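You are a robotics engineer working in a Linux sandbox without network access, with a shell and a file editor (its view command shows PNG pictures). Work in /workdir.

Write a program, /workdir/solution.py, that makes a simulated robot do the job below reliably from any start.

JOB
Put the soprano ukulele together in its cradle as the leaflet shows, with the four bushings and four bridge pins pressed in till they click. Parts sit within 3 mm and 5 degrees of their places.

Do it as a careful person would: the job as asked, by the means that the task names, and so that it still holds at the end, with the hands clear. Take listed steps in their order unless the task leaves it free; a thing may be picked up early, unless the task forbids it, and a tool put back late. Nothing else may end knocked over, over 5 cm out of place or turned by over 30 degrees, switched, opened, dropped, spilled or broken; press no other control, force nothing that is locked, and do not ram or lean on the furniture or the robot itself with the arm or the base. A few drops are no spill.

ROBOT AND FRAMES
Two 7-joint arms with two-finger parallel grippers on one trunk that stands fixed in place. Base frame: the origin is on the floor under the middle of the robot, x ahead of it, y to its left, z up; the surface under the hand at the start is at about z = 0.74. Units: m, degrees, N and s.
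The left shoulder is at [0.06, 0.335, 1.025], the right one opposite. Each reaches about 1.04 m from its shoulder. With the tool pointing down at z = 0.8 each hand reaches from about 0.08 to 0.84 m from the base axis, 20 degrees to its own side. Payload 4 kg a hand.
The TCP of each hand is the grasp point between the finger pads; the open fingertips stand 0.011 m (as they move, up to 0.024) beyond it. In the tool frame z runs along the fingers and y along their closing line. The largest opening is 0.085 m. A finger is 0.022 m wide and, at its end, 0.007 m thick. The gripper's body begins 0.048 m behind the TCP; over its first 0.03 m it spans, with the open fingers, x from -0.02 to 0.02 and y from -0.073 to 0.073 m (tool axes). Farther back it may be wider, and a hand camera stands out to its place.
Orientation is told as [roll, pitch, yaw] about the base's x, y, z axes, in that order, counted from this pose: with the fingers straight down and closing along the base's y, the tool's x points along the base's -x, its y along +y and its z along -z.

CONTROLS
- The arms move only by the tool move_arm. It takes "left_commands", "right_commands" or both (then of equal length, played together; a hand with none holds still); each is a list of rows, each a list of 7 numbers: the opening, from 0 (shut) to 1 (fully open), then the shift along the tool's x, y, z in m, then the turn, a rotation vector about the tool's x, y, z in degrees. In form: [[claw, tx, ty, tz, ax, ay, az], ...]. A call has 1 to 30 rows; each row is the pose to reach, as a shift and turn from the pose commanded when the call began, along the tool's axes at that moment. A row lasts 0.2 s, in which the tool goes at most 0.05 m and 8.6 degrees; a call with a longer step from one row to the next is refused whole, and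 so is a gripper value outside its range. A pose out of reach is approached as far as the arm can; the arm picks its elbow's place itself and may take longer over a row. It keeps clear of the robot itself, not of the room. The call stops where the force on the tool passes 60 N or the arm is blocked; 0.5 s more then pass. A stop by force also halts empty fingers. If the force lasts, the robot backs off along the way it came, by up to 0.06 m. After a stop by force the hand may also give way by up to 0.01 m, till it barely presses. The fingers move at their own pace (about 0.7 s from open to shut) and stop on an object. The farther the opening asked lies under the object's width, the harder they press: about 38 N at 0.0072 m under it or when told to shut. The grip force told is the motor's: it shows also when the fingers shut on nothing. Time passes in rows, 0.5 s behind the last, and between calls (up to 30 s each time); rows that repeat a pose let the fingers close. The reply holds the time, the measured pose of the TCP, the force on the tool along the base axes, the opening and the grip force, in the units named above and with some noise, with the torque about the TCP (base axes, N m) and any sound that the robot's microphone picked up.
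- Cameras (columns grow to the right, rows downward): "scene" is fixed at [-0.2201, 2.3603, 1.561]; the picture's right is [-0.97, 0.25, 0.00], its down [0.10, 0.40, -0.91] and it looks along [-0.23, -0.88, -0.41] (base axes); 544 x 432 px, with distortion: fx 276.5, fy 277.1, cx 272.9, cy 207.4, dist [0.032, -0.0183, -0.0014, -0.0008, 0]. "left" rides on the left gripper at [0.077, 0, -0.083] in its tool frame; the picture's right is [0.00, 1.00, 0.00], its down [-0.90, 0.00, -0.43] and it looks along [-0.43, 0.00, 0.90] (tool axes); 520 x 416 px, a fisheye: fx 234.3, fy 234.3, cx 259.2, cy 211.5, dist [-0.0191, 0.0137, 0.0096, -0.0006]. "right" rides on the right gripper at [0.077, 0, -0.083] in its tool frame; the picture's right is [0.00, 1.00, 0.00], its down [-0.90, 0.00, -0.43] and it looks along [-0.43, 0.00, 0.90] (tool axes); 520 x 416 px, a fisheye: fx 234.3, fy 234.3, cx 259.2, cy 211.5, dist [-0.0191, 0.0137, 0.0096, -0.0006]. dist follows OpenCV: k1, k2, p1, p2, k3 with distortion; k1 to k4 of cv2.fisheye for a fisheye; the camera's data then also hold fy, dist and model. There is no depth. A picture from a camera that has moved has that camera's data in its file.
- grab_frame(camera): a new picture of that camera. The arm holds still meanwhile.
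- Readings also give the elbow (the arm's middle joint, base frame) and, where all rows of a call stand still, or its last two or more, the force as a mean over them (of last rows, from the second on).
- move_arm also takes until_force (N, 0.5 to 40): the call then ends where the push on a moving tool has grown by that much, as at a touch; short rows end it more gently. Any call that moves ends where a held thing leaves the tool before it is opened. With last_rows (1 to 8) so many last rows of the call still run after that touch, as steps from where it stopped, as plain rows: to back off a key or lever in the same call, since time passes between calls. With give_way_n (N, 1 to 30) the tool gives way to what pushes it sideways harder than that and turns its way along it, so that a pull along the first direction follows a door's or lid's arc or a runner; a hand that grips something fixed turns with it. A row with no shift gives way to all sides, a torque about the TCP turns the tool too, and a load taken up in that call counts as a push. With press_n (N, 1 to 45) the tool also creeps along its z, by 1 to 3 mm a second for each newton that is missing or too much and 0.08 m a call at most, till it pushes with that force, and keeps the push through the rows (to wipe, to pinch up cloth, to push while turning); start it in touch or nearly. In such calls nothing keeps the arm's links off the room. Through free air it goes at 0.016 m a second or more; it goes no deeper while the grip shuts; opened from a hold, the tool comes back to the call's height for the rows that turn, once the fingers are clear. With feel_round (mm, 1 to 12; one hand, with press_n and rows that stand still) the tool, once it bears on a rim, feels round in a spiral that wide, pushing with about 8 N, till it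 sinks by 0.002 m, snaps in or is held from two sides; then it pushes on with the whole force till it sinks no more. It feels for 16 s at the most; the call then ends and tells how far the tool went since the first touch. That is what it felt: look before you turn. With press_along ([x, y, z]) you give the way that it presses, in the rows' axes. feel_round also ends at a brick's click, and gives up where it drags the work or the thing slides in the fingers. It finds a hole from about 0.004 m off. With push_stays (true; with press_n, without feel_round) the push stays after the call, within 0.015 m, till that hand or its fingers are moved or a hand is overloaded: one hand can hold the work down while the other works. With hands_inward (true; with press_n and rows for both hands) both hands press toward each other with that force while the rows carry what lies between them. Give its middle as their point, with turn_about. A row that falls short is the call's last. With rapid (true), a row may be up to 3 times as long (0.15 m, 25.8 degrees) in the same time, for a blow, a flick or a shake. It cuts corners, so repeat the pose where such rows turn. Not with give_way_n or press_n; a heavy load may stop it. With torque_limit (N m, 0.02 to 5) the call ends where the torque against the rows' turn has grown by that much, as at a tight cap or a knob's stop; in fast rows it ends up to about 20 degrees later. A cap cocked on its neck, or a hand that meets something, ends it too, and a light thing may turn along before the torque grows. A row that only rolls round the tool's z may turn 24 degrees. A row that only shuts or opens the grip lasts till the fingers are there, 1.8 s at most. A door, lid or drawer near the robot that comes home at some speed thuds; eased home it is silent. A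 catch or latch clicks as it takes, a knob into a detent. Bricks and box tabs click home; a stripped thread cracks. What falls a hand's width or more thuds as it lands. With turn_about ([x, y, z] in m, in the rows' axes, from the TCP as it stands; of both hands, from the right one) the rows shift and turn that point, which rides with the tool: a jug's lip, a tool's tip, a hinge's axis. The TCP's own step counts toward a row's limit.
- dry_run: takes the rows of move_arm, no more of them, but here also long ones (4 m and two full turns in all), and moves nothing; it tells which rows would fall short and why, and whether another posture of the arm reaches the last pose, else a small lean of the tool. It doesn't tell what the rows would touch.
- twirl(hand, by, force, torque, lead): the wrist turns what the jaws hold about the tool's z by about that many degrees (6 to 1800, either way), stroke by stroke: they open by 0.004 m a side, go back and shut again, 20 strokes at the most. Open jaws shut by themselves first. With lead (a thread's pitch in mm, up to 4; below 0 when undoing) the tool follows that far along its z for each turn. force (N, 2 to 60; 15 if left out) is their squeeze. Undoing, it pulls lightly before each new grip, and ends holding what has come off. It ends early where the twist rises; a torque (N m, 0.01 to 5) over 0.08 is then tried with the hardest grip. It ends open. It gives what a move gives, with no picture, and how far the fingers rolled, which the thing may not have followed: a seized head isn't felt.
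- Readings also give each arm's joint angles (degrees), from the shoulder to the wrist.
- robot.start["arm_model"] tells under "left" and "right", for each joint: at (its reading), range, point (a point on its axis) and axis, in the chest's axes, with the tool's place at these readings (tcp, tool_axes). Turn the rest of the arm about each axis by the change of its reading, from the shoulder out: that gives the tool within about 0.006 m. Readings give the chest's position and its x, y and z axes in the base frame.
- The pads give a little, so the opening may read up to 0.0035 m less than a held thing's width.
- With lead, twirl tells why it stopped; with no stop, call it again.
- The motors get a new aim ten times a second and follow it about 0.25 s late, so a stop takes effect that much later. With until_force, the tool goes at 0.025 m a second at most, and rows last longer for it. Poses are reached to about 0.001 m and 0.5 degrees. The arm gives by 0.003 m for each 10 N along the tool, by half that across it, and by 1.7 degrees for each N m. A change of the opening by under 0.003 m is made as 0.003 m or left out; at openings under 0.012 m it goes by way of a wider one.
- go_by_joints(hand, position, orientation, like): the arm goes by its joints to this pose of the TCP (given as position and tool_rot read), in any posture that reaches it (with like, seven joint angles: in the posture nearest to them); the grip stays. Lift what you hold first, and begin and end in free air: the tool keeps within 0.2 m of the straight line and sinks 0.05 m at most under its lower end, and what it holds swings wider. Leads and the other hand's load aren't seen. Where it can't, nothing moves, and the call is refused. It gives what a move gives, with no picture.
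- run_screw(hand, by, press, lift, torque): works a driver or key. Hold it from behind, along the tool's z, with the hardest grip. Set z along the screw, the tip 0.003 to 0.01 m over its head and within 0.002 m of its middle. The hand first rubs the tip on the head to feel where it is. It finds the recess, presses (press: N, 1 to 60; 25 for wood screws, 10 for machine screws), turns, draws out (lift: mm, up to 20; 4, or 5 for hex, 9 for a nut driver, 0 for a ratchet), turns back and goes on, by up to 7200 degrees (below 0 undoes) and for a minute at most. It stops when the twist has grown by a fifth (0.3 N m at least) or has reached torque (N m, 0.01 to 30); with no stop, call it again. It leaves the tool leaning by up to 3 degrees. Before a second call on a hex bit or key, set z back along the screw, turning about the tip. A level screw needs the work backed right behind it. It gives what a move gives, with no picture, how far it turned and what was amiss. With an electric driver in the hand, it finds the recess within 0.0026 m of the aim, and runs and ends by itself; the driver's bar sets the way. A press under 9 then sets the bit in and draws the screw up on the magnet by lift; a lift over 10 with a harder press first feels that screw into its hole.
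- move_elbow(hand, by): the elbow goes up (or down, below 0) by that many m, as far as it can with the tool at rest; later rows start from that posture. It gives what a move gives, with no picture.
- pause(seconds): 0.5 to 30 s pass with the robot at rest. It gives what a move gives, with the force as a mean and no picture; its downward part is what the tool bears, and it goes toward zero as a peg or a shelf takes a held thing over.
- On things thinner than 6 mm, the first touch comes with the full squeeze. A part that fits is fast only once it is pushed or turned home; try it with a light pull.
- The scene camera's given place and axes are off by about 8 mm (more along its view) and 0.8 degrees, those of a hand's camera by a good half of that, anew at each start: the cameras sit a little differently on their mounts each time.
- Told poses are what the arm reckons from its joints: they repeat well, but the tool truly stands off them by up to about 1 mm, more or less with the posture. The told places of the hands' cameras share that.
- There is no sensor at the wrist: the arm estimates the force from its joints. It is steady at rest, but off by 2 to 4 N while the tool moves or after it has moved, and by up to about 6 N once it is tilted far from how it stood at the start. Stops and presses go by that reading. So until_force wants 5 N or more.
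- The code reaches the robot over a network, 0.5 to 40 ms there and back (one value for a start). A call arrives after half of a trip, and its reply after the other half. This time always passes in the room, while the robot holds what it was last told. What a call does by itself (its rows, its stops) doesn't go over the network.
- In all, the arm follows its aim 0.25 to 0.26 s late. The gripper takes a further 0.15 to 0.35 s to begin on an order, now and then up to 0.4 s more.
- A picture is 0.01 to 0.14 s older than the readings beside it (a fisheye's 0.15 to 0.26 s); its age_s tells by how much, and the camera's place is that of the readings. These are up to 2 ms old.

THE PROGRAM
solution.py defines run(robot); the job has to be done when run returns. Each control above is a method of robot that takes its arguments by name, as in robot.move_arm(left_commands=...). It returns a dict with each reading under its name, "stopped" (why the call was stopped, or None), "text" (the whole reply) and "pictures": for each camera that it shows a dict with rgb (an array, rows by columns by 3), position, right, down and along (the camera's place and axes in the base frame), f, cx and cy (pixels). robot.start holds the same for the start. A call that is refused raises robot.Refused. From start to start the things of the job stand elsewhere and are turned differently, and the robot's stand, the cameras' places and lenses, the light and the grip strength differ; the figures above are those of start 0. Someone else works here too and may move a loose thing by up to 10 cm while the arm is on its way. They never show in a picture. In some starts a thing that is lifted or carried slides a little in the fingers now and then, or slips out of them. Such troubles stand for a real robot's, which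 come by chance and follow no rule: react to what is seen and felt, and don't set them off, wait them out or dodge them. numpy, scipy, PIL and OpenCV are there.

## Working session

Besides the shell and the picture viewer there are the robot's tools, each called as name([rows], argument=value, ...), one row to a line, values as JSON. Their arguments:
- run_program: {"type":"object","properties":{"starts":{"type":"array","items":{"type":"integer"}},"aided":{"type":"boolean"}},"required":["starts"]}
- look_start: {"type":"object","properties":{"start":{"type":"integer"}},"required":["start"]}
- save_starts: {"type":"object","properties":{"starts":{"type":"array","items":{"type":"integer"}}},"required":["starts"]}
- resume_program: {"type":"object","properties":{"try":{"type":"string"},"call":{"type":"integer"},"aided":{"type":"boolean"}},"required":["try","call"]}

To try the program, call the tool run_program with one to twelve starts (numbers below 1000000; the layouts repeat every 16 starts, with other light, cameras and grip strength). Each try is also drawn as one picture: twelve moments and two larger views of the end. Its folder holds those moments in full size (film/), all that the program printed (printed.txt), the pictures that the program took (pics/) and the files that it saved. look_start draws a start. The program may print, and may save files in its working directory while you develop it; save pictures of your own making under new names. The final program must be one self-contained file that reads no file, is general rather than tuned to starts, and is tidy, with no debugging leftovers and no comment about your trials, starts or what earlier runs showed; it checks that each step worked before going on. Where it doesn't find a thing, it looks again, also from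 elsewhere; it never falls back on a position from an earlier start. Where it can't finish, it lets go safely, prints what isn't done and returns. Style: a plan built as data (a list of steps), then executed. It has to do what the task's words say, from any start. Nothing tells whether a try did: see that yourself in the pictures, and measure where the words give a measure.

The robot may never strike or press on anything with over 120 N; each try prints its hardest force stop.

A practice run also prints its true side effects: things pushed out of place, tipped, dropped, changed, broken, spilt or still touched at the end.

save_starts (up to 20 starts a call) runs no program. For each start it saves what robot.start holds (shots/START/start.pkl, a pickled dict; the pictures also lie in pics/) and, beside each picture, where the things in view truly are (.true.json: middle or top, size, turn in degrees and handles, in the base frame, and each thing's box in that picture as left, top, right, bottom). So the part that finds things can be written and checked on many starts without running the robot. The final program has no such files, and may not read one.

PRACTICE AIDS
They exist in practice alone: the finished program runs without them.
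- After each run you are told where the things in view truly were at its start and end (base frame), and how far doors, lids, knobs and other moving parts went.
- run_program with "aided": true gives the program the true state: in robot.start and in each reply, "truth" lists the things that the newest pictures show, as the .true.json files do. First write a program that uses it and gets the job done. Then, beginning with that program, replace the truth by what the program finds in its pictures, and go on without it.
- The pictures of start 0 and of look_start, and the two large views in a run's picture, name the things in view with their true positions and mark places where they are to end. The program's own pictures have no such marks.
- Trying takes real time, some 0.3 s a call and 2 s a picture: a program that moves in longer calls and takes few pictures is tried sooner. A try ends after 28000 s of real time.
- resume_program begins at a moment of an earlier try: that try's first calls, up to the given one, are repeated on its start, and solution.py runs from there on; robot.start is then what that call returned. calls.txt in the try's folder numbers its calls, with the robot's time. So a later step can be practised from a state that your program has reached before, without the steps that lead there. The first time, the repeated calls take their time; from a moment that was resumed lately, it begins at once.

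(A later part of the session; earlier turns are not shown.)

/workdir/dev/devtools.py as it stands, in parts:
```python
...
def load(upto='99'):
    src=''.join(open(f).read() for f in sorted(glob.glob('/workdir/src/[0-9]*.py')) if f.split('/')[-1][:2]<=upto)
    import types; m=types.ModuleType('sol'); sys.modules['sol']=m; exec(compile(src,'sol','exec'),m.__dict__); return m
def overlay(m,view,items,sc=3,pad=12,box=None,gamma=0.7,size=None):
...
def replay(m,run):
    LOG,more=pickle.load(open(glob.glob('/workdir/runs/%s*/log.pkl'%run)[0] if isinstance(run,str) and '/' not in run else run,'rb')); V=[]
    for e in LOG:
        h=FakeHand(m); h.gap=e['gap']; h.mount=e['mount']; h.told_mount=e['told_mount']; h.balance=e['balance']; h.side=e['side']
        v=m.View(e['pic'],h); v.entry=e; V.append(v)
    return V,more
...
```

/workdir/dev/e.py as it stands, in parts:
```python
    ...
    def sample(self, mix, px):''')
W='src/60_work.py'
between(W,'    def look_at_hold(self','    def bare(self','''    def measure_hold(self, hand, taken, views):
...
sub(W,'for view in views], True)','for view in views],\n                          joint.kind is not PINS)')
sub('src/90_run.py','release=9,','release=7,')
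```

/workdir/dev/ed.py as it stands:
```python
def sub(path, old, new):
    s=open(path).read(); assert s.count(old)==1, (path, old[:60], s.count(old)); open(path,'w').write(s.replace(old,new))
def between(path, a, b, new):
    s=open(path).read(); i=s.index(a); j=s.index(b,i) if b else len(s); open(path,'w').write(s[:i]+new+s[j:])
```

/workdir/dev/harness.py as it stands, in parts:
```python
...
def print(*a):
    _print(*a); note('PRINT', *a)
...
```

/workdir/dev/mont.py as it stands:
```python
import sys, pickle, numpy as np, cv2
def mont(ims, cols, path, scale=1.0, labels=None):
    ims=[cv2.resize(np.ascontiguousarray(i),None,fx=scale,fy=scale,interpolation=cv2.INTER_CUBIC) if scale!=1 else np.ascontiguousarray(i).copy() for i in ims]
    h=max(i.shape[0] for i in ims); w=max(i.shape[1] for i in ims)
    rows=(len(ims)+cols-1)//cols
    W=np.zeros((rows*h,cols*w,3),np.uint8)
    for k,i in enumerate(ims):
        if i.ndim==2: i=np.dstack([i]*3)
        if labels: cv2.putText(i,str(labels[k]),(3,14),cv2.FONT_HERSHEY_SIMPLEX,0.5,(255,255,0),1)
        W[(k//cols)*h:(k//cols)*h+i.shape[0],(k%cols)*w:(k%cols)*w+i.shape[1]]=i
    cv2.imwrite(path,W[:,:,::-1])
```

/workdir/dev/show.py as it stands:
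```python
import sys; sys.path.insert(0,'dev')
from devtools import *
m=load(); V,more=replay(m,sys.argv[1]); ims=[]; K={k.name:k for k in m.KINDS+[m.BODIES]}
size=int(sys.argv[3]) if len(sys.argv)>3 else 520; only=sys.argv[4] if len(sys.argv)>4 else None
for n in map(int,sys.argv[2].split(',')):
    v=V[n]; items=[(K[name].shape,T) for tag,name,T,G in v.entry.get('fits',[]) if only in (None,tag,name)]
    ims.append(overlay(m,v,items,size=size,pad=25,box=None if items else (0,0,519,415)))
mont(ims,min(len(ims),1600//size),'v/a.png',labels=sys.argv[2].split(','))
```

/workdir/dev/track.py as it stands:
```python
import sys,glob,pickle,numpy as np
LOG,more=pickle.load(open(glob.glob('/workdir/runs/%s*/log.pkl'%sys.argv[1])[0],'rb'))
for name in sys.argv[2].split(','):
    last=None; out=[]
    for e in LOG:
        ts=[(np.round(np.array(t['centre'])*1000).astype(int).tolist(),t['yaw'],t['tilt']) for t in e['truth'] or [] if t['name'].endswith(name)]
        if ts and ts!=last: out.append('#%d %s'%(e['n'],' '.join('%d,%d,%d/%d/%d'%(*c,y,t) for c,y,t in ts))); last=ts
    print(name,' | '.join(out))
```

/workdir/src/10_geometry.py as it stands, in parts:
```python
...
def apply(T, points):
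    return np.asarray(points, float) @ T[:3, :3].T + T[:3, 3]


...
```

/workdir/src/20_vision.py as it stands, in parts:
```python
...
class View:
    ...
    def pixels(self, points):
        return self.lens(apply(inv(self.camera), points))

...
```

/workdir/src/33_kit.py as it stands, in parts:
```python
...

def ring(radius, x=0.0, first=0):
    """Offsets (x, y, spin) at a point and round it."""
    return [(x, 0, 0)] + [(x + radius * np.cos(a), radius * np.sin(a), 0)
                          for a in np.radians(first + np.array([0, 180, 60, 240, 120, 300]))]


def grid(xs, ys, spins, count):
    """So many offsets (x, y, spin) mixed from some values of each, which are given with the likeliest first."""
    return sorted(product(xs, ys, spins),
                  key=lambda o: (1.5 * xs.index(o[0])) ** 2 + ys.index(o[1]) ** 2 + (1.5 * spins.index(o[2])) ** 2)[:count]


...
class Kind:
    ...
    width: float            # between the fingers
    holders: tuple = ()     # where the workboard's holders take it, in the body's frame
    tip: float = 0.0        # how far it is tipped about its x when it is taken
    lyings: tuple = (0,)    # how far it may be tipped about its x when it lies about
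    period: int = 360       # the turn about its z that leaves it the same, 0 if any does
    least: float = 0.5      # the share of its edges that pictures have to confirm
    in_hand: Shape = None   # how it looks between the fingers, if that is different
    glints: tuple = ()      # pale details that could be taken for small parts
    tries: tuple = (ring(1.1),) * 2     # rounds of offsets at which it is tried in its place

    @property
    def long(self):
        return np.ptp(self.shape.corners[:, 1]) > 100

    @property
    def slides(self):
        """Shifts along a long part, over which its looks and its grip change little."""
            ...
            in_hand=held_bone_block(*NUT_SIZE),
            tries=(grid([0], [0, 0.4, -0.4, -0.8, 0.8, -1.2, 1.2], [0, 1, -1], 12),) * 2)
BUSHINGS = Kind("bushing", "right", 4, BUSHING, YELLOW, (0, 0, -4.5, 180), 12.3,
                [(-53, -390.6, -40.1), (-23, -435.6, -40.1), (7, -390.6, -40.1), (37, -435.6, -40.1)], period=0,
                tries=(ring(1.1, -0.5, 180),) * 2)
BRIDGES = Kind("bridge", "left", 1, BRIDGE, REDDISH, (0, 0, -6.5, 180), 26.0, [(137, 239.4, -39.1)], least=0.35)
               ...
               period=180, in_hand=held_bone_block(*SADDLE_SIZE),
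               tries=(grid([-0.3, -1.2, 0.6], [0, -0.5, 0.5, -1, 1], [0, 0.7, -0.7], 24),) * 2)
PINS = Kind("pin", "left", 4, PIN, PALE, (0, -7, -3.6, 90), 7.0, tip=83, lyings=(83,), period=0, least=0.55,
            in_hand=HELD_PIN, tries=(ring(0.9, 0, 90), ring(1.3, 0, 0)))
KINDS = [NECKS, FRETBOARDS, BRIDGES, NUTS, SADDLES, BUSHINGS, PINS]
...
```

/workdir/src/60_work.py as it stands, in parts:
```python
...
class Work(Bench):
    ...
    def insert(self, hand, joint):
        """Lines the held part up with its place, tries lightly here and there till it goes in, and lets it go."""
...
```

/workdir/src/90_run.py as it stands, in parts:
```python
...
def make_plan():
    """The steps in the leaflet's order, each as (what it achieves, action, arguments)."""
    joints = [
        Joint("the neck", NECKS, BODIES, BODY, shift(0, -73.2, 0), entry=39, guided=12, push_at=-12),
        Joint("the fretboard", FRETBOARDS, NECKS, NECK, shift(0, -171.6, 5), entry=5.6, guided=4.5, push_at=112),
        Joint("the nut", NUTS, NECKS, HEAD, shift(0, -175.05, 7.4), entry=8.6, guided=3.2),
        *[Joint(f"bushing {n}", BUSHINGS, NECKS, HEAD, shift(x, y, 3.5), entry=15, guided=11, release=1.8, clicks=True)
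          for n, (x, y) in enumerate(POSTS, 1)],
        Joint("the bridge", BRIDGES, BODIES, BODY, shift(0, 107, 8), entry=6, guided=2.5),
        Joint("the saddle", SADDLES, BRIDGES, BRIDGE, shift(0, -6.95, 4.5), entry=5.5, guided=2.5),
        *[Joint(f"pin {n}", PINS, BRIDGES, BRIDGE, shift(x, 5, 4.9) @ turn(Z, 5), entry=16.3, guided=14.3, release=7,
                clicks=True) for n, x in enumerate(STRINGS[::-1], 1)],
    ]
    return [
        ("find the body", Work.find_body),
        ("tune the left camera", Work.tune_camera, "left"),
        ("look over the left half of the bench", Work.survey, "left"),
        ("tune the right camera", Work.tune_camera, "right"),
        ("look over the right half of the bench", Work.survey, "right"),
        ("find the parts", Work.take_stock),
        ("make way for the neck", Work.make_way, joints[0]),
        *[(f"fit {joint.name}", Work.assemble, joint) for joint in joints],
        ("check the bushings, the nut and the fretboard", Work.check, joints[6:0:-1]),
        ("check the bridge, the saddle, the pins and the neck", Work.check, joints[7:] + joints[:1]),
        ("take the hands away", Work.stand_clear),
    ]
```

```bash
cd /workdir && cat > dev/t.py <<'E'
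import glob,re,numpy as np
for f in sorted(glob.glob('runs/03[456]*/notes.txt')):
    step=None; out=[]
    for l in open(f):
        if '==== step' in l: step=l
        if step and 'pin' in step and ' lowered ' in l:
            w=l.split('lowered')[1].split('[')[0].split(); d=np.array(l.split('[')[2].strip(' ]\n').split(),float)
            if float(w[3])<13: out.append('(%.1f,%.1f|%.1f)'%(float(w[0])+d[1],float(w[1])-d[2],float(w[3])))
    print(f[5:16],' '.join(out))
E
python3 dev/t.py; for r in 0 9; do grep "step 15" -A110 runs/036_start$r/notes.txt | grep -v poised | awk '/step 16/{exit} {print}' | cut -c1-150; done
```

```text
034_start4/ (-0.2,0.7|6.9) (-0.4,0.6|10.4) (-0.3,0.5|6.6)
035_start4/ (-0.0,1.2|10.8) (-0.2,1.1|10.9) (-0.2,0.4|10.5) (-0.4,0.3|11.1)
036_start0/ (-0.3,0.6|8.3) (0.3,0.6|7.7) (0.0,1.2|7.8) (0.2,1.1|10.8)
036_start12 (-0.1,1.2|11.3) (0.2,1.5|7.8) (0.3,-0.3|7.1) (0.5,0.5|11.4)
036_start13 (-0.5,0.6|7.3) (-0.2,1.7|9.6) (-0.2,1.5|7.2) (-0.2,2.1|11.9)
036_start14 (0.1,0.9|8.1) (0.4,1.2|9.0) (-0.1,0.2|7.2) (-0.1,0.1|7.1)
036_start15 (-0.2,0.3|7.3) (-0.5,0.6|9.0) (-0.5,0.2|7.0) (0.2,1.0|8.5)
036_start5/ (-0.1,0.3|7.0) (-0.0,0.7|7.7) (-0.0,0.4|7.5) (0.0,0.8|7.4)
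036_start8/ (-0.2,0.6|7.6) (-0.0,0.9|6.7) (-0.5,0.5|8.3) (-1.3,1.2|11.4)
036_start9/ (-0.0,2.0|9.5) (0.1,1.2|9.3) (-0.0,0.9|6.9) (0.0,1.8|9.5)
 372  491.1 ==== step 15 fit the saddle real 315
 375  494.4 examine saddle [ 0.12 -0.35 -0.17 -0.   -0.02 -0.31] [1.] #64
 378  497.1 examine saddle [ 0.05  0.06  0.19  0.   -0.03  0.19] [1. 1.] #65
 381  501.4 grip 2.80 0.26
 385  506.0 hold saddle [ 1.61  0.    0.14  0.    0.16 -0.  ] [0.49] #66
 388  508.7 hold saddle [ 0.47  0.    0.16 -0.    0.34  0.  ] [1.] #67
 388  508.7 base bridge [ 0.56 -0.32  0.06  0.    0.01  0.04] [0.88 0.68] #67
 393  514.6 lowered -0.30 0 0 4.35 [ 3.  -2.2  1.9] [ 0.41  0.56 -4.35 -0.11  0.09 -0.31]
 399  521.2 lowered -0.30 -0.50 0 4.75 [ 2.2 -1.7  1.7] [ 0.91  0.46 -4.76  0.29 -0.01 -0.21]
 405  527.7 lowered -0.30 0 0.70 4.65 [ 3.  -2.3  1.9] [ 0.31  0.16 -4.65 -0.31  0.09 -0.01]
 411  534.1 lowered -1.20 0 0 4.85 [ 2.9 -2.7  1.3] [-0.39  0.56 -4.85 -0.01  0.09 -0.01]
 417  540.5 lowered -0.30 -0.50 0.70 4.45 [ 3.2 -1.6  2.2] [ 0.41 -0.24 -4.45 -0.    0.09  0.39]
 423  547.3 lowered -1.20 -0.50 0 4.35 [ 2.2 -0.6  2. ] [ 0.01 -0.54 -4.35 -0.   -0.01  0.19]
 429  553.9 lowered -0.30 0.50 0 4.45 [ 3.  -0.5  1.2] [ 0.51 -0.04 -4.45 -0.31  0.19 -0.01]
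 435  560.3 lowered -1.20 0 0.70 4.45 [ 0.8 -1.   1.1] [ 0.3   0.46 -4.45 -0.11  0.19 -0.11]
 441  567.1 lowered -1.20 -0.50 0.70 4.55 [-0.7 -0.7  0.9] [ 0.79  1.27 -4.56 -0.11  0.19 -0.11]
 447  573.5 lowered -0.30 0.50 0.70 4.55 [ 1.4 -1.9  1.4] [ 0.12 -0.64 -4.55 -0.11  0.19 -0.11]
 450  577.1 lowered -1.20 0.50 0 4.35 [ 1.  -0.8  2. ] [ 0.21  0.46 -4.35  0.1  -0.31  0.19]
 456  583.7 lowered -1.20 0.50 0.70 4.65 [ 1.6 -0.5  2. ] [ 0.81  0.17 -4.66  0.09 -0.01 -0.11]
 462  590.2 lowered -0.30 0 -0.70 4.65 [ 2.2 -1.8  3. ] [ 0.4  -0.65 -4.65  0.09  0.09 -0.31]
 468  596.8 lowered -0.30 -1 0 4.55 [ 1.7 -0.2  3.4] [ 0.31 -0.34 -4.55 -0.01  0.29 -0.11]
 474  603.2 lowered 0.60 0 0 4.65 [ 1.5 -0.6  3.3] [ 0.61  0.36 -4.66  0.09 -0.21 -0.11]
 478  607.7 lowered -0.30 -0.50 -0.70 4.65 [ 0.8 -0.6  2.6] [ 0.32  0.65 -4.65  0.3  -0.11 -0.01]
 484  614.2 lowered 0.60 -0.50 0 4.35 [ 2.5 -1.5  3.9] [ 0.11  0.46 -4.35  0.29  0.19 -0.11]
 490  621.0 lowered -0.30 -1 0.70 4.85 [ 2.7 -2.3  2.1] [ 0.3   0.76 -4.85 -0.    0.09  0.09]
 493  624.5 lowered -1.20 0 -0.70 4.05 [ 2.9 -2.6  3.8] [ 0.32  0.35 -4.05  0.09 -0.41 -0.31]
 496  628.3 lowered -1.20 -1 0 4.55 [ 2.5 -2.2  2.2] [-0.19  0.06 -4.55 -0.1   0.29  0.39]
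 502  634.7 lowered 0.60 0 0.70 4.65 [ 2.3 -2.5  2.3] [ 0.41  0.06 -4.65 -0.01  0.09 -0.31]
 508  641.0 lowered -1.20 -0.50 -0.70 4.45 [ 2.6 -1.2  2.2] [-0.59  0.16 -4.44 -0.    0.19  0.19]
 512  645.7 lowered 0.60 -0.50 0.70 4.35 [ 1.8 -2.2  3. ] [ 0.8   0.57 -4.36 -0.    0.19  0.09]
 518  652.6 lowered -0.30 0.50 -0.70 -0.05 [ 1.4 -1.5  1.9] [-0.55 -0.44  0.06  0.09 -0.21 -0.31]
 525  658.8 base bridge [-0.06  0.34 -0.03  0.   -0.02 -0.43] [0.78 0.77] #69
 525  658.8 inspect saddle [-0.49  0.17  0.83 -0.02  0.08  0.1 ] [1.   0.97] #69
 525  658.8 misfit 0.53 0.83 0.13
 352  456.2 ==== step 15 fit the saddle real 297
 355  459.5 examine saddle [-0.02  0.59  0.04 -0.    0.01  0.07] [1.] #64
 358  462.2 examine saddle [ 0.03 -0.03 -0.26  0.    0.    0.06] [1.   0.93] #65
 361  466.5 grip 2.90 0.18
 365  471.0 hold saddle [ 0.24 -0.    0.02 -0.    0.03 -0.  ] [0.5] #66
 371  476.5 hold saddle [ 0.17  0.    0.12 -0.    0.3  -0.  ] [1.] #67
 371  476.5 base bridge [0.32 0.03 0.44 0.   0.02 0.35] [0.79 0.79] #67
 373  479.7 lowered -0.30 0 0 4.58 [-1.1 -0.6 -1.3] [ 0.53  0.32 -4.58  0.4   0.19  0.32]
 379  486.0 lowered -0.30 -0.50 0 4.78 [ 0.2 -1.2 -0.5] [ 0.73  0.33 -4.78 -0.    0.19  0.22]
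 385  492.4 lowered -0.30 0 0.70 4.78 [ 0.6 -1.4  0.4] [ 0.24 -0.08 -4.78 -0.1   0.19 -0.08]
 391  498.9 lowered -1.20 0 0 4.88 [-0.2  0.3  0.4] [ 0.64 -0.28 -4.88 -0.1   0.19  0.12]
 397  505.5 lowered -0.30 -0.50 0.70 4.68 [-0.5 -1.2 -1.4] [ 0.14 -0.18 -4.68 -0.    0.09 -0.08]
 403  511.9 lowered -1.20 -0.50 0 4.68 [ 0.  -0.9 -1.6] [ 0.33  0.62 -4.68  0.2   0.19  0.32]
 409  518.1 lowered -0.30 0.50 0 4.78 [-1.1 -1.4  0.8] [ 0.74  0.23 -4.78 -0.   -0.11  0.12]
 412  521.8 lowered -1.20 0 0.70 4.78 [ 0.7  0.  -0.8] [ 0.24 -0.08 -4.78 -0.    0.29 -0.18]
 416  526.4 lowered -1.20 -0.50 0.70 4.68 [ 0.7 -1.3 -0.7] [ 0.03  0.31 -4.68 -0.    0.19  0.32]
 422  532.8 lowered -0.30 0.50 0.70 4.68 [ 0.8 -1.7 -0.2] [ 0.44  0.03 -4.68 -0.    0.29  0.02]
 428  539.2 lowered -1.20 0.50 0 4.08 [-0.1 -1.9  0.4] [ 0.14  0.72 -4.08  0.1   0.09  0.12]
 433  544.9 lowered -1.20 0.50 0.70 4.18 [ 0.  -1.8  0.6] [-0.37  0.4  -4.18  0.1  -0.31  0.32]
 439  551.4 lowered -0.30 0 -0.70 4.68 [-0.8 -0.4 -1.4] [ 0.54  0.02 -4.68 -0.1   0.39  0.22]
 445  557.9 lowered -0.30 -1 0 4.68 [-0.8 -1.5  1. ] [ 0.43  0.02 -4.68  0.2   0.09  0.02]
 449  562.6 lowered 0.60 0 0 4.58 [-0.1 -0.6  1.1] [ 0.54  0.13 -4.58  0.2   0.19  0.02]
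 455  569.2 lowered -0.30 -0.50 -0.70 4.58 [ 0.  -0.8  0. ] [ 0.23  0.02 -4.58  0.2   0.39 -0.28]
 461  575.5 lowered 0.60 -0.50 0 4.78 [ 0.2  0.3 -0.4] [ 0.03  0.13 -4.78 -0.1   0.09  0.02]
 467  582.1 lowered -0.30 -1 0.70 4.78 [-0.8 -1.6 -0.4] [-0.57 -0.09 -4.78 -0.    0.29 -0.08]
 473  588.5 lowered -1.20 0 -0.70 4.38 [ 0.7 -1.   0.5] [-0.26 -0.08 -4.38 -0.   -0.21  0.02]
 476  592.3 lowered -1.20 -1 0 4.58 [-0.6 -1.1 -0.4] [ 0.43  0.12 -4.58 -0.    0.29  0.22]
 479  596.3 lowered 0.60 0 0.70 0.08 [-1.4 -0.2  3.1] [ 0.05 -0.27 -0.08 -0.   -0.01 -0.08]
 487  603.3 base bridge [-0.52 -0.07  0.03  0.01 -0.02  0.06] [0.79 0.72] #69
 487  603.3 inspect saddle [ 0.42  0.08  0.93  0.01 -0.06  0.57] [1. 1.] #69
 487  603.3 misfit 0.43 0.93 0.57
```

```bash
cd /workdir && cat > dev/t.py <<'E'
import glob,re,numpy as np
for kind,lim in (('saddle',2.5),('nut',3.2),('bridge',2.5),('bushing',11)):
  R=[]
  for f in sorted(glob.glob('runs/03*/notes.txt')):
    step=None; n=0
    for l in open(f):
        if '==== step' in l: step=l; n=0
        if step and 'fit' in step and kind in step and ' lowered ' in l and l.count('[')==2:
            w=l.split('lowered')[1].split('[')[0].split(); d=np.array(l.split('[')[2].strip(' ]\n').split(),float); n+=1
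            if len(w)==4 and float(w[3])<lim: R.append((float(w[0])+d[0],float(w[1])-d[1],float(w[2])-d[5],float(w[3]),n))
  R=np.array(R); print(kind,len(R),R.mean(0).round(2),R.std(0).round(2))
  if kind!='bushing': print(' '.join('(%.1f,%.1f,%.1f|%.1f,%d)'%tuple(r) for r in R))
E
python3 dev/t.py; grep "step 9 " -A32 runs/036_start9/notes.txt | cut -c1-150
```

```text
saddle 8 [-0.2   0.12  0.01  0.36  6.5 ] [0.46 0.41 0.36 0.41 9.27]
(-0.9,0.9,-0.4|-0.1,24) (-0.5,0.3,-0.3|0.3,1) (-0.7,-0.6,-0.0|0.4,2) (-0.2,-0.1,-0.2|0.6,1) (-0.0,0.1,0.3|0.8,1) (0.2,0.1,0.0|1.0,1) (-0.3,0.0,0.0|-0.3,1) (0.7,0.3,0.8|0.1,21)
nut 8 [ 0.04 -0.21  0.01  1.58  2.75] [0.41 0.34 0.22 0.59 1.79]
(-0.1,-0.4,0.1|1.9,5) (0.2,0.5,-0.2|1.3,2) (0.1,-0.3,-0.4|1.8,1) (-0.5,-0.4,0.3|1.1,5) (0.6,-0.4,0.3|1.0,1) (0.6,-0.3,0.0|1.0,1) (-0.6,-0.6,0.1|1.7,5) (0.1,0.2,-0.0|2.9,2)
bridge 8 [0.4  0.04 0.01 0.38 1.12] [0.52 0.15 0.12 0.78 0.33]
(0.5,-0.1,-0.1|0.2,1) (0.4,0.3,0.0|0.2,1) (-0.1,-0.1,0.0|0.7,1) (0.0,0.3,0.1|0.4,1) (0.3,0.1,0.3|-0.0,1) (0.0,-0.0,-0.1|-0.2,1) (0.5,-0.1,-0.2|-0.4,1) (1.7,-0.0,0.0|2.3,2)
bushing 32 [-0.48 -0.04  0.01  1.74  1.12] [0.39 0.3  0.19 0.34 0.41]
 123  170.6 ==== step 9 fit the nut real 113
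 129  183.3 examine nut [-0.15 -0.16  0.21  0.    0.01  1.57] [1.] #28
 132  186.0 examine nut [ 0.14  0.12  0.56 -0.    0.02  0.01] [0.93 0.78] #29
 135  190.4 grip 5.30 0.10
 139  196.4 hold nut [-0.51  0.   -0.04  0.   -0.03  0.  ] [0.5] #30
 142  199.1 hold nut [-0.25  0.   -0.11  0.   -0.17  0.  ] [1.] #31
 142  199.1 base neck [ 0.73  2.01  0.54  0.03  0.   -0.2 ] [0.91 0.72] #31
 146  203.0 poised [-0.36 -0.79 -0.2   0.27 -0.07  0.04] 1334.00
 147  204.7 lowered 0 0 0 7.80 [ 0.1 -0.8  0.9] [-0.44 -0.7  -7.8   0.27 -0.17  0.04]
 152  209.4 poised [-0.26  0.61 -1.    0.27 -0.17  0.04] 1335.00
 153  211.8 lowered 0 0.40 0 2.90 [ 0.4 -0.8  1.5] [ 0.15  0.2  -2.9   0.27 -0.17  0.04]
 160  218.4 base neck [ 0.13  0.19 -0.04  0.03 -0.01 -0.06] [0.72 0.87] #33
 160  218.4 inspect nut [ 0.33 -0.64  0.16  0.05  0.55  0.39] [0.12 0.8 ] #33
 160  218.4 misfit 0.69 0.16 0.68
 160  218.4 ==== step 10 fit bushing 1 real 144
 164  222.5 examine bushing [-0.11  0.13 -0.15  0.01  0.01  0.26] [0.89] #34
 167  225.3 examine bushing [-0.08 -0.04 -0.54  0.02  0.01  2.17] [0.89 0.82] #35
 170  229.5 grip 12.30 -0.24
 174  234.1 hold bushing [-0.41  0.   -0.06  0.   -0.05 -0.  ] [0.73] #36
 177  236.8 hold bushing [-0.38 -0.   -0.05  0.   -0.06 -0.  ] [0.75] #37
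 177  236.8 base neck [-0.29 -0.25  0.16 -0.01 -0.01 -0.09] [0.86 0.81] #37
 181  241.0 poised [ 0.51  0.64 -0.1   0.02 -0.07  0.19] 1329.00
 182  243.9 lowered -0.50 0 0 2.00 [ 0.2 -1.1  0. ] [-0.2   0.44 -2.    0.02 -0.07  0.19]
 189  250.5 base neck [ 0.22 -0.42 -0.01  0.02  0.   -0.08] [0.77 0.93] #39
 193  256.2 astride 3.92 6.40 [ 0.7 -1.6 -0.1] 0.10
 194  257.8 touch 1.42 6.40 [-0.1 -1.7  1.3]
 195  262.0    > heard: snap
 195  262.0 pushed 26 0.32 6.40 [-1.2 -1.6  2.1] 0.10 True
 198  265.4 ==== step 11 fit bushing 2 real 175
 202  269.6 examine bushing [ 0.62 -0.24 -0.21  0.01 -0.   -0.12] [0.89] #40
 205  272.3 examine bushing [ 0.04  0.11  0.17  0.01  0.   -0.5 ] [0.89 0.88] #41
 208  276.8 grip 12.30 0.18
 212  281.9 hold bushing [-0.2  -0.   -0.01 -0.   -0.05  0.  ] [0.68] #42
```

```bash
cd /workdir && python3 dev/track.py 036_start9 nut,neck,fretboard | cut -c1-900; python3 dev/track.py 036_start0 nut,neck,fretboard | cut -c1-600; sed -n 143,156p runs/036_start9/trace.txt | cut -c1-170; python3 dev/show.py 036_start9 31,32,33 520
```

```text
nut #0 725,-365,766/-90/0 | #30 523,-189,840/-90/0 | #31 584,-188,824/-90/0 | #32 584,-188,812/-90/30 | #40 585,-188,812/-90/30 | #44 584,-188,812/-90/30 | #46 583,-188,812/-90/30 | #50 584,-188,812/-90/30 | #52 584,-189,812/-90/30 | #58 583,-189,812/-90/30 | #68 583,-189,812/-90/29 | #73 583,-189,812/-90/30 | #80 583,-189,812/-90/29 | #82 583,-189,812/-90/30 | #86 583,-189,812/-90/29 | #91 583,-189,812/-90/30 | #92 583,-190,812/-90/29 | #94 583,-190,812/-90/30
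neck #0 728,-175,779/-90/0 | #18 628,-140,855/-90/0 | #19 583,-140,838/-90/0 | #20 583,-140,794/-90/0 | #32 583,-139,794/-90/0 | #38 583,-140,794/-90/0 | #40 584,-140,794/-90/0 | #46 583,-140,794/-90/0 | #52 584,-140,794/-90/0 | #58 583,-141,794/-90/0 | #92 583,-142,794/-90/0
fretboard #0 735,121,765/-90/0 | #24 537,-78,838/-90/0 | #25 583,-77,822/-90/0 | #26 584,-77,810/-90/0 | #52 584,-78,810/-90/0 | #58 583,-78,810/-90/0 | #62 584,-79,810/-90/0 | #80 583,-79,810/-90/0
nut #0 725,-365,766/-90/0 | #30 523,-187,841/-91/0 | #31 583,-188,824/-91/0 | #32 582,-187,810/-90/0 | #40 583,-187,810/-90/0 | #56 582,-187,810/-90/0 | #58 583,-187,810/-90/0 | #81 582,-187,810/-90/0
neck #0 640,-124,770/-175/4 | #18 628,-140,855/-90/0 | #19 583,-140,839/-90/1 | #20 583,-140,794/-90/0 | #26 582,-140,794/-90/0 | #46 583,-140,794/-90/0 | #50 582,-140,794/-90/0 | #56 582,-141,794/-90/0 | #58 582,-140,794/-90/0 | #62 582,-141,794/-90/0 | #81 582,-140,794/-90/0
fretboard #0 735,120,765/-90/0 | #24 537,-78,838/-90/0 | #25 583,-78,822/-90/0 | #26 582,-79,810/-90/0 | #32 582,-78,810/-90/0 | #40 583,-78,810/-90/0 | #81 582,-78,810/-90/0
 181  241.0 move_ r rows 2 open 0.0  | pos [ 600.6 -220.3  847.8] rot [  0.   -0.3 179.6] gap 12.3 grip 36 F [-0.2 -0.3 -0.3] elb 1329 j [ 10  44  -2  80   2  57 -13]
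 182  243.9 move_ r rows 12 open 0.0 {'until_force': 6} | pos [ 599.9 -220.1  832.7] rot [  0.   -0.3 179.6] gap 12.3 grip 36 F [ 0.2 -1.1  0. ] elb 1323 j [ 10  45  -2  
 183  245.2 move_ r rows 2 open 19.3  | pos [ 599.9 -220.1  832.7] rot [   0.    -0.3 -179.9] gap 19.1 grip 0 F [ 0.1 -1.2  0.1] elb 1323 j [ 10  45  -2  80   2  55 -13]
 184  246.3 move_ r rows 3 open 19.3  | pos [ 599.9 -220.1  855. ] rot [   0.    -0.3 -179.9] gap 19.1 grip 0 F [-0.5  0.  -1.1] elb 1332 j [ 10  43  -2  79   2  58 -12]
 185  248.2 move_ r rows 4 open 70.0  | pos [ 599.9 -219.8  856. ] rot [  0.    0.1 179.6] gap 70.0 grip 0 F [-0.9 -0.2 -1.2] elb 1334 j [ 10  43  -2  80   2  57 -13]
 187  249.1 move_ r rows 2 open 70.0  | pos [ 539.2 -218.9  855.8] rot [   0.     0.1 -180. ] gap 70.0 grip 0 F [ 0.8 -0.8 -0.6] elb 1364 j [ 12  36  -2  93   2  51 -14]
 188  250.5 move_ r rows 4 open 70.0  | pos [ 540.7 -220.1  856.9] rot [  0.    0.  179.6] gap 70.4 grip 0 F [ 0.1 -0.4 -0.7] elb 1364 j [ 11  36  -2  93   2  51 -15]
 190  252.0 move_ r rows 2 open 12.0  | pos [ 600.3 -219.5  856.7] rot [  0.1  -0.1 179.6] gap 12.3 grip 0 F [ 0.3 -1.1 -0.8] elb 1333 j [ 10  43  -2  79   2  58 -13]
 191  253.3 move_ r rows 4 open 12.0  | pos [ 600.5 -219.5  854.7] rot [  0.1  -0.1 179.6] gap 12.3 grip 0 F [ 0.3 -0.7  0. ] elb 1332 j [ 10  43  -2  79   2  58 -13]
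 192  254.8 move_ r rows 5 open 12.0 {'until_force': 6} | pos [ 600.  -220.5  839.2] rot [  -0.4   -0.1 -179.9] gap 12.3 grip 0 F [ 0.7 -1.5 -0.1] elb 1327 j [ 10  44  -2
 193  256.2 move_ r rows 2 open 6.0  | pos [ 600.  -220.5  839.3] rot [  -0.4   -0.1 -179.9] gap 6.4 grip 0 F [ 0.7 -1.6 -0.1] elb 1327 j [ 10  44  -2  81   1  55 -12]
 194  257.8 move_ r rows 5 open 6.0 {'until_force': 6} | pos [ 600.3 -220.2  836.8] rot [  0.1  -0.1 179.6] gap 6.4 grip 0 F [-0.1 -1.7  1.3] elb 1326 j [ 10  44  -2  80 
 195  262.0 move_ r rows 23 open 6.0 {'until_force': 26} | pos [ 601.  -219.5  835.7] rot [  0.1   0.2 179.6] gap 6.4 grip 0 F [-1.2 -1.6  2.1] elb 1326 j [ 10  44  -2  8
 196  262.9 move_ r rows 2 open 6.0  | pos [ 600.1 -219.5  835.9] rot [  0.1   0.3 179.6] gap 6.4 grip 0 F [-0.3 -1.4 -0.1] elb 1327 j [ 10  44  -2  81   2  54 -13]
```

View /workdir/v/a.png

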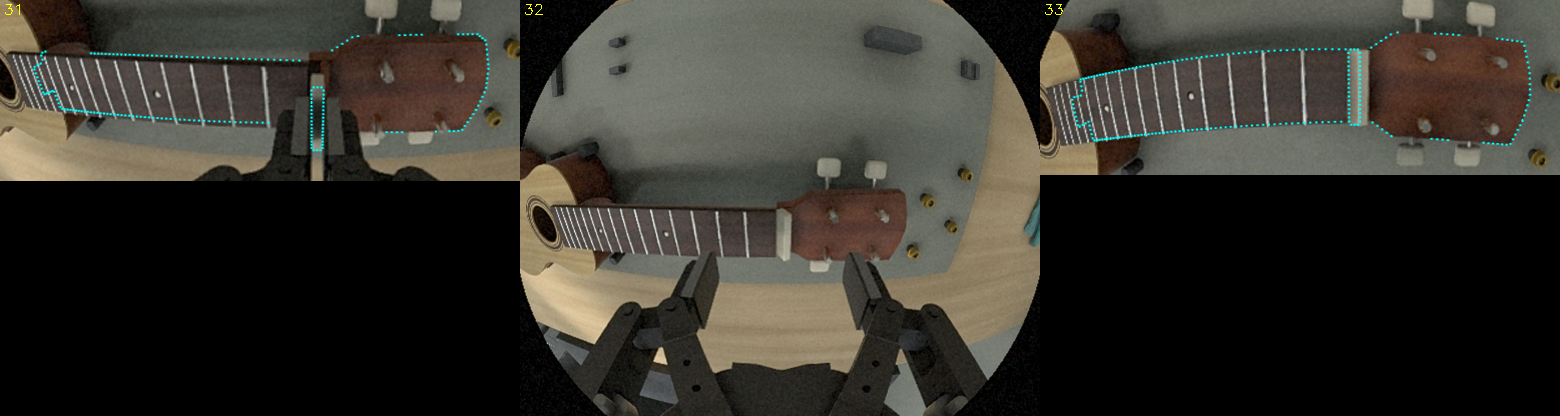

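```bash
cd /workdir && grep -h "PRINT The" runs/0[23]*/notes.txt | sed 's/.*PRINT//' | sort | uniq -c | sort -rn | head -30; grep -l "slipped" runs/*/notes.txt | tr '\n' ' '; echo; grep -h "inspect" runs/036*/notes.txt | sed 's/.*inspect \([a-z]*\) \[[^]]*\] \(\[[^]]*\]\).*/\1 \2/' | python3 -c "
import sys,collections,numpy as np
D=collections.defaultdict(list)
for l in sys.stdin:
    k,r=l.split(' ',1); D[k].append([float(x) for x in r.strip('[]\n ').split()])
for k,v in D.items(): v=np.array(v); print(k,len(v),np.sort(v[:,0])[:4],np.sort(v[:,1])[:4],np.median(v,0))
"; cat runs/036_start9/printed.txt | head -40; grep -h "left the tool" runs/0[23]*/notes.txt | cut -c1-200 | head -5
```

```text
     17  The pin: the bridge is not where it was.
     15  The pin: it is not where it was seen.
     11  The pin: something is in the way of the fingers.
      9  The bushing: it does not click.
      8  The pin: there is no room for the fingers beside the pin.
      8  The neck: there is no room for the fingers beside the neck.
      8  The fretboard: the left hand did not get where it was sent.
      7  The bushing: the fingers closed on nothing.
      6  The nut: there is no room for the fingers beside the nut.
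      5  The bushing: the neck is not where it was.
      4  The pin: the fingers closed on nothing.
      3  The fretboard: the fingers closed on nothing.
      2  The saddle: it does not go in.
      2  The pin: it slipped out of the fingers.
      2  The pin: it does not go in.
      2  The nut: it slipped out of the fingers.
      2  The neck: it is not where it was seen.
      2  The bushing: it is not where it was seen.
      1  The pin: there is no room for the fingers beside it.
      1  The pin: it is not in its place.
      1  The nut: the fingers closed on nothing.
      1  The nut: it does not sit in its place.
      1  The nut: it does not go in.
      1  The neck: the right hand did not get where it was sent.
      1  The neck: it does not go in.
      1  The fretboard: the neck is not where it was.
      1  The fretboard: it is not where it was seen.
      1  The fretboard: it does not sit in its place.
      1  The bushing: something is in the way of the fingers.
      1  The bushing: it slipped out of the fingers.
runs/022_start14/notes.txt runs/029_start0/notes.txt runs/032_start11/notes.txt runs/032_start7/notes.txt runs/035_start4/notes.txt 
neck 10 [0.82 0.84 0.87 0.87] [0.94 0.94 0.94 0.94] [0.895 0.94 ]
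fretboard 16 [0.54 0.54 0.55 0.57] [0.47 0.53 0.55 0.56] [0.63 0.63]
nut 17 [0.12 0.55 0.7  0.8 ] [0.57 0.8  0.9  0.95] [0.97 1.  ]
bridge 16 [0.67 0.68 0.69 0.72] [0.69 0.7  0.7  0.7 ] [0.785 0.73 ]
saddle 16 [0.93 0.95 0.97 0.98] [0.6  0.93 0.95 0.97] [1.   0.99]
bushing 32 [0.34 0.35 0.37 0.42] [0.59 0.61 0.62 0.63] [0.52 0.74]
pin 32 [0.4  0.41 0.42 0.42] [0.47 0.47 0.48 0.49] [0.555 0.59 ]
the nut has left its place
the bridge has left its place
 201  268.7    > heard: thud stopped in row 5 (right hand): the held thing left the tool; the commanded pose is now the measured one
  94  141.8    > stopped in row 2 (left hand): the held thing left the tool; the commanded pose is now the measured one
 125  194.0    > stopped in row 5 (right hand): the held thing left the tool; the commanded pose is now the measured one
 148  229.1    > stopped in row 3 (right hand): the held thing left the tool; the commanded pose is now the measured one
 428  629.6    > stopped in row 2 (right hand): the held thing left the tool; the commanded pose is now the measured one
```

```bash
cd /workdir && python3 - <<'E'
import sys; sys.path.insert(0,'dev')
from devtools import *
m=load(); ims=[]; lab=[]
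for run,ns,kind in (('036_start9',[29,31,65,67],None),('036_start13',[30,32,67,69],None),('036_start15',[29,35,37,65],None)):
    V,more=replay(m,run)
    for n in ns:
        v=V[n]; f=[x for x in v.entry.get('fits',[]) if x[0] in('examine','hold')]
        if not f: continue
        K={k.name:k for k in m.KINDS}; k=K[f[0][1]]
        c=v.pixels(m.apply(f[0][2],k.shape.middle)).astype(int); r=50 if k.name!='bushing' else 25
        ims.append(overlay(m,v,[],sc=195/r,box=(c[0]-r,c[1]-r,c[0]+r,c[1]+r))); lab.append(k.name+str(n))
mont(ims,4,'v/a.png',labels=lab)
E
```

```text
(no output)
```

View /workdir/v/a.png

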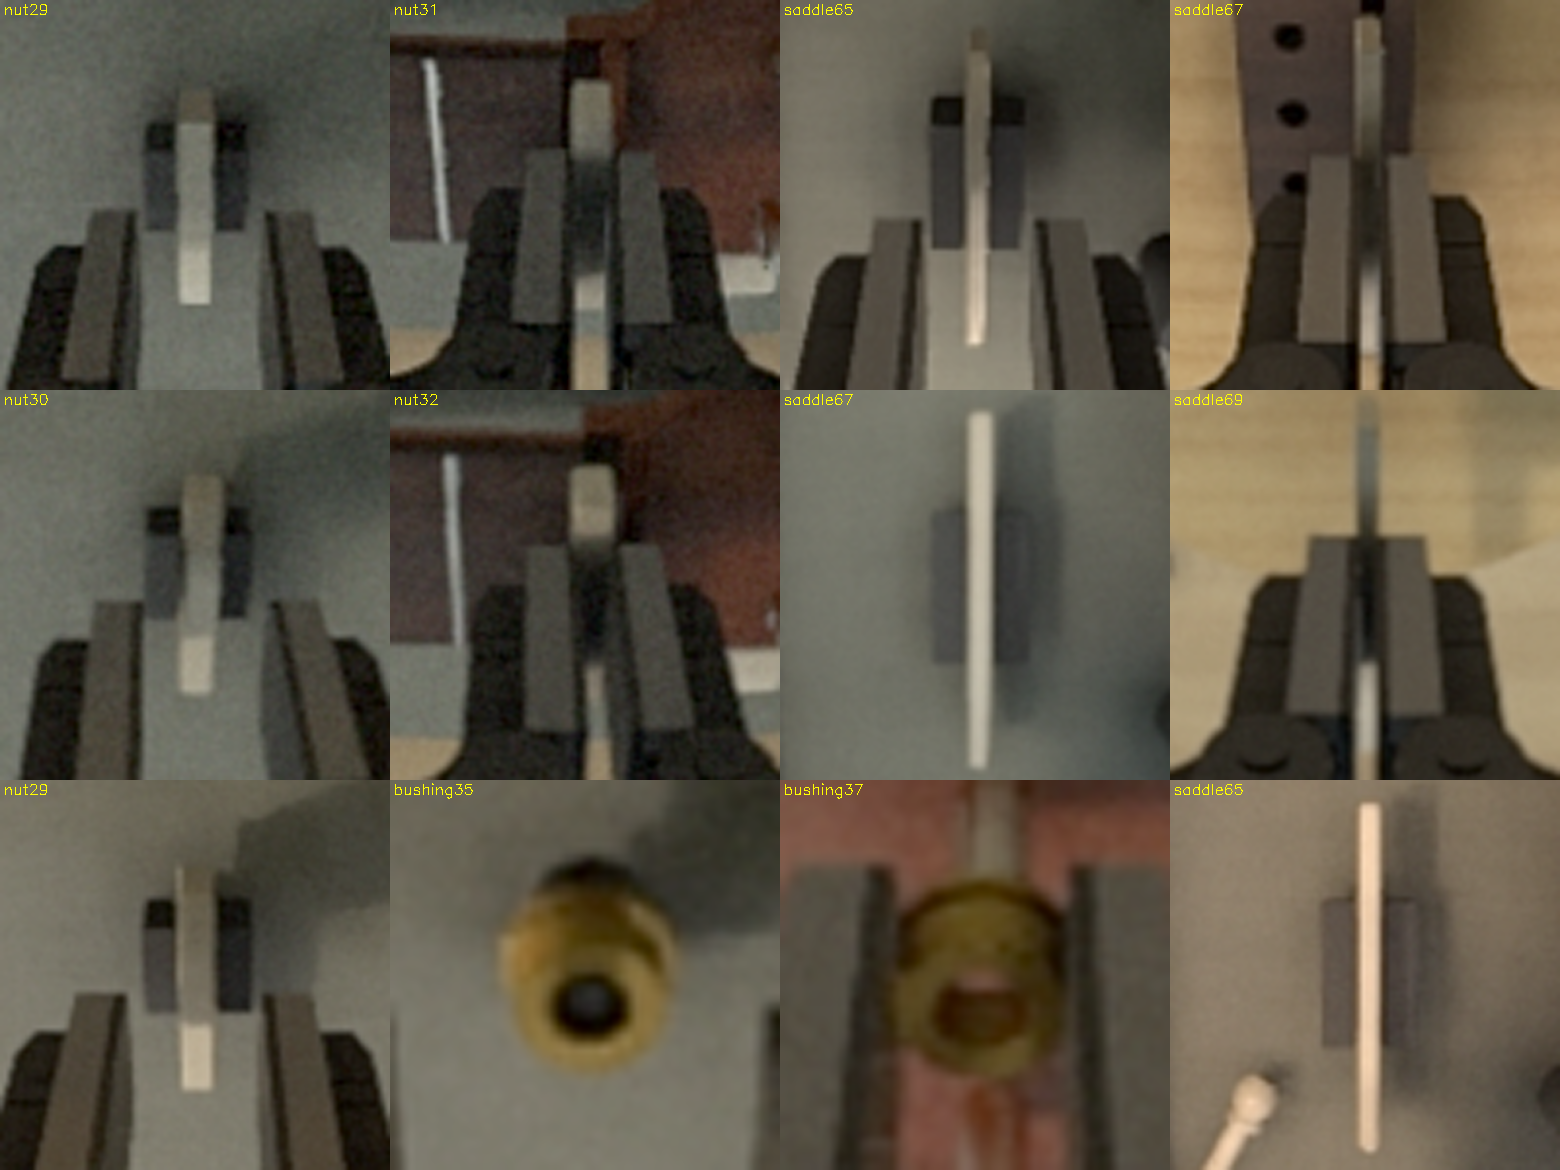

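```bash
cd /workdir && python3 - <<'E'
import sys; sys.path.insert(0,'dev')
from ed import *
K='src/33_kit.py'; W='src/60_work.py'; R='src/90_run.py'
between(K,'def ring(','def grid(','''def ring(radius, x, y, first):
    """Offsets (x, y, spin) at a point and round it."""
    return [(x, y, 0)] + [(x + radius * np.cos(a), y + radius * np.sin(a), 0)
                          for a in np.radians(first + np.array([0, 180, 60, 240, 120, 300]))]


''')
sub(K,'(ring(1.1),) * 2','(ring(1.1, 0, 0, 0),) * 2')
sub(K,'ring(1.1, -0.5, 180)','ring(1.1, -0.5, 0, 180)')
sub(K,'(ring(0.9, 0, 90), ring(1.3, 0, 0))','(ring(0.9, 0, 0.8, 90), ring(1.3, 0, 0.8, 0))')
sub(K,'grid([0], [0, 0.4, -0.4, -0.8, 0.8, -1.2, 1.2], [0, 1, -1], 12)','grid([0], [-0.2, 0.25, -0.65, 0.7, -1.1], [0, 0.9, -0.9], 12)')
sub(K,'(1.5 * xs.index(o[0])) ** 2 + ys.index(o[1]) ** 2 + (1.5 * spins.index(o[2])) ** 2','2 * xs.index(o[0]) + ys.index(o[1]) + 2 * spins.index(o[2])')
sub(K,'grid([-0.3, -1.2, 0.6], [0, -0.5, 0.5, -1, 1], [0, 0.7, -0.7], 24)','grid([-0.2, 0.6, -1], [0, 0.5, -0.5, 1, -1], [0, -0.7, 0.7], 24)')
sub(R,'entry=8.6, guided=3.2','entry=8.6, guided=2.3')
sub(R,'guided=14.3, release=7,','guided=14.3, release=9.5,')
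E
grep -n "slipped" -B6 -A40 runs/032_start7/notes.txt | cut -c1-170 | grep -v poised | head -60
```

```text
58- 181  258.8 pushed 26 -0.34 16.10 [-0.2 -0.5  0. ] 0.10 True
59- 184  262.6 ==== step 11 fit bushing 2 real 154
60- 188  266.8 examine bushing [ 0.02  0.49 -0.11 -0.02 -0.02 -0.39] [0.81] #41
61- 191  269.5 examine bushing [-0.11  0.12 -0.64 -0.   -0.02 -0.03] [0.81 0.78] #42
62- 194  274.0 grip 12.30 0.89
63- 196  277.8    > heard: thud stopped in row 9 (right hand): the held thing left the tool; the commanded pose is now the measured one
64: 196  277.8 PRINT The bushing: it slipped out of the fingers.
65- 196  277.8 TROUBLE [ -75.59 -280.88   60.73  179.8     0.2     0.63]
66- 207  297.8 examine bushing [ 0.1   0.3  -0.3  -0.02 -0.01 -1.3 ] [0.86] #45
67- 210  300.5 examine bushing [-0.17 -0.01 -1.22  0.01 -0.02 -0.22] [0.92 0.8 ] #46
68- 213  304.9 grip 12.30 0.11
69- 217  309.9 hold bushing [-0.59  0.   -0.06  0.   -0.04  0.  ] [0.42] #47
70- 220  312.7 hold bushing [-0.54  0.   -0.06  0.   -0.06 -0.  ] [0.69] #48
71- 220  312.7 base neck [-0.85 -0.36  0.39 -0.05 -0.01  0.21] [0.94 0.65] #48
72- 222  316.8 lowered 0 0 0.94 [1.1 0.5 0.4] [ 0.16 -0.44 -0.94  0.05  0.05 -0.24]
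73- 229  323.3 base neck [ 0.88 -0.05  0.23 -0.04  0.01 -0.02] [0.63 0.84] #50
74- 233  329.1 astride 3.60 5.50 [ 0.5 -0.7  0.8] 2.70
75- 234  330.7 touch 0.70 5.50 [1.7 0.3 0.7]
76- 235  334.9 pushed 26 0.70 5.50 [-0.3 -1.   2.9] 1.60 False
77- 237  340.6    > heard: snap
78- 237  340.6 pushed 33 -1.00 5.90 [-9.1 -3.7 31.1] 2.40 True
79- 240  344.0 ==== step 12 fit bushing 3 real 198
80- 244  347.8 examine bushing [-0.03  0.81 -0.24 -0.   -0.01 -0.66] [0.84] #51
81- 247  350.5 examine bushing [-0.24  0.08 -1.83  0.01 -0.02 -0.05] [0.84 0.78] #52
82- 250  354.7 grip 12.30 0.26
83- 254  359.8 hold bushing [-0.19  0.   -0.02 -0.   -0.04  0.  ] [0.49] #53
84- 257  362.6 hold bushing [-0.15  0.   -0.04 -0.   -0.06 -0.  ] [0.67] #54
85- 257  362.6 base neck [ 0.61  0.03 -0.21 -0.   -0.01 -0.16] [0.76 0.64] #54
86- 259  366.9 lowered 0 0 1.68 [0.7 0.6 0.7] [-0.69 -0.14 -1.68  0.   -0.04 -0.01]
87- 266  373.3 base neck [ 0.14 -0.24 -0.18  0.01  0.    0.14] [0.67 0.79] #56
88- 270  379.1 astride 3.12 5.90 [1.6 0.5 0.6] 1.00
89- 271  380.8 touch 1.12 5.90 [1.8 0.4 1.5]
90- 272  385.4    > heard: snap
91- 272  385.4 pushed 26 -0.18 5.90 [ 0.7 -0.3  2.5] 0.00 True
92- 275  388.7 ==== step 13 fit bushing 4 real 223
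93- 279  393.3 examine bushing [ 0.09 -0.5   0.31 -0.01 -0.02 -0.47] [0.75] #57
94- 282  396.0 examine bushing [ 0.24  0.04  0.08 -0.   -0.01  0.41] [0.71 0.39] #58
95- 285  400.2 grip 11.70 0.53
96- 289  406.4 hold bushing [ 0.34 -0.    0.09 -0.    0.02  0.  ] [0.38] #59
97- 292  409.2 hold bushing [ 0.53  0.    0.04  0.   -0.   -0.  ] [0.31] #60
98- 292  409.2 base neck [ 0.05 -0.43  0.14 -0.03  0.    0.19] [0.96 0.44] #60
99- 294  413.1 lowered 0 0 1.77 [ 0.7 -0.1  0.1] [ 0.28  0.01 -1.77 -0.07  0.03  0.32]
100- 301  419.1 base neck [-0.07 -0.06 -0.1  -0.    0.01  0.06] [0.65 0.87] #62
101- 305  425.3 astride 3.23 6.80 [0.8 0.6 0.4] 0.70
102- 306  426.8 touch -0.27 6.80 [-1.  -1.4  4.8]
103- 307  430.8 pushed 26 -0.27 5.50 [0.7 0.5 1.1] 23.40 False
104- 309  436.4 pushed 33 -0.67 5.50 [-6.5 -2.4 31.2] 23.80 False
```

```bash
cd /workdir && python3 - <<'E'
import sys; sys.path.insert(0,'dev')
from devtools import *
m=load(); ims=[]; lab=[]
V,more=replay(m,'032_start7')
for n in [51,52,57,58,54,60,53,59]:
        v=V[n]; f=[x for x in v.entry.get('fits',[]) if x[0] in('examine','hold')]
        K={k.name:k for k in m.KINDS}; k=K[f[0][1]]
        c=v.pixels(m.apply(f[0][2],k.shape.middle)).astype(int); r=22
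        ims.append(overlay(m,v,[],sc=195/r,box=(c[0]-r,c[1]-r,c[0]+r,c[1]+r))); lab.append(k.name+str(n))
mont(ims,4,'v/a.png',labels=lab)
for t in V[57].entry['truth']:
    if 'bush' in t['name']: print(t)
E
```

```text
{'name': 'tuner bushing', 'centre': [0.502, -0.13, 0.743], 'size': [0.012, 0.012, 0.007], 'yaw': 111.0, 'tilt': 180, 'foot_top_z': [0.74, 0.747]}
```

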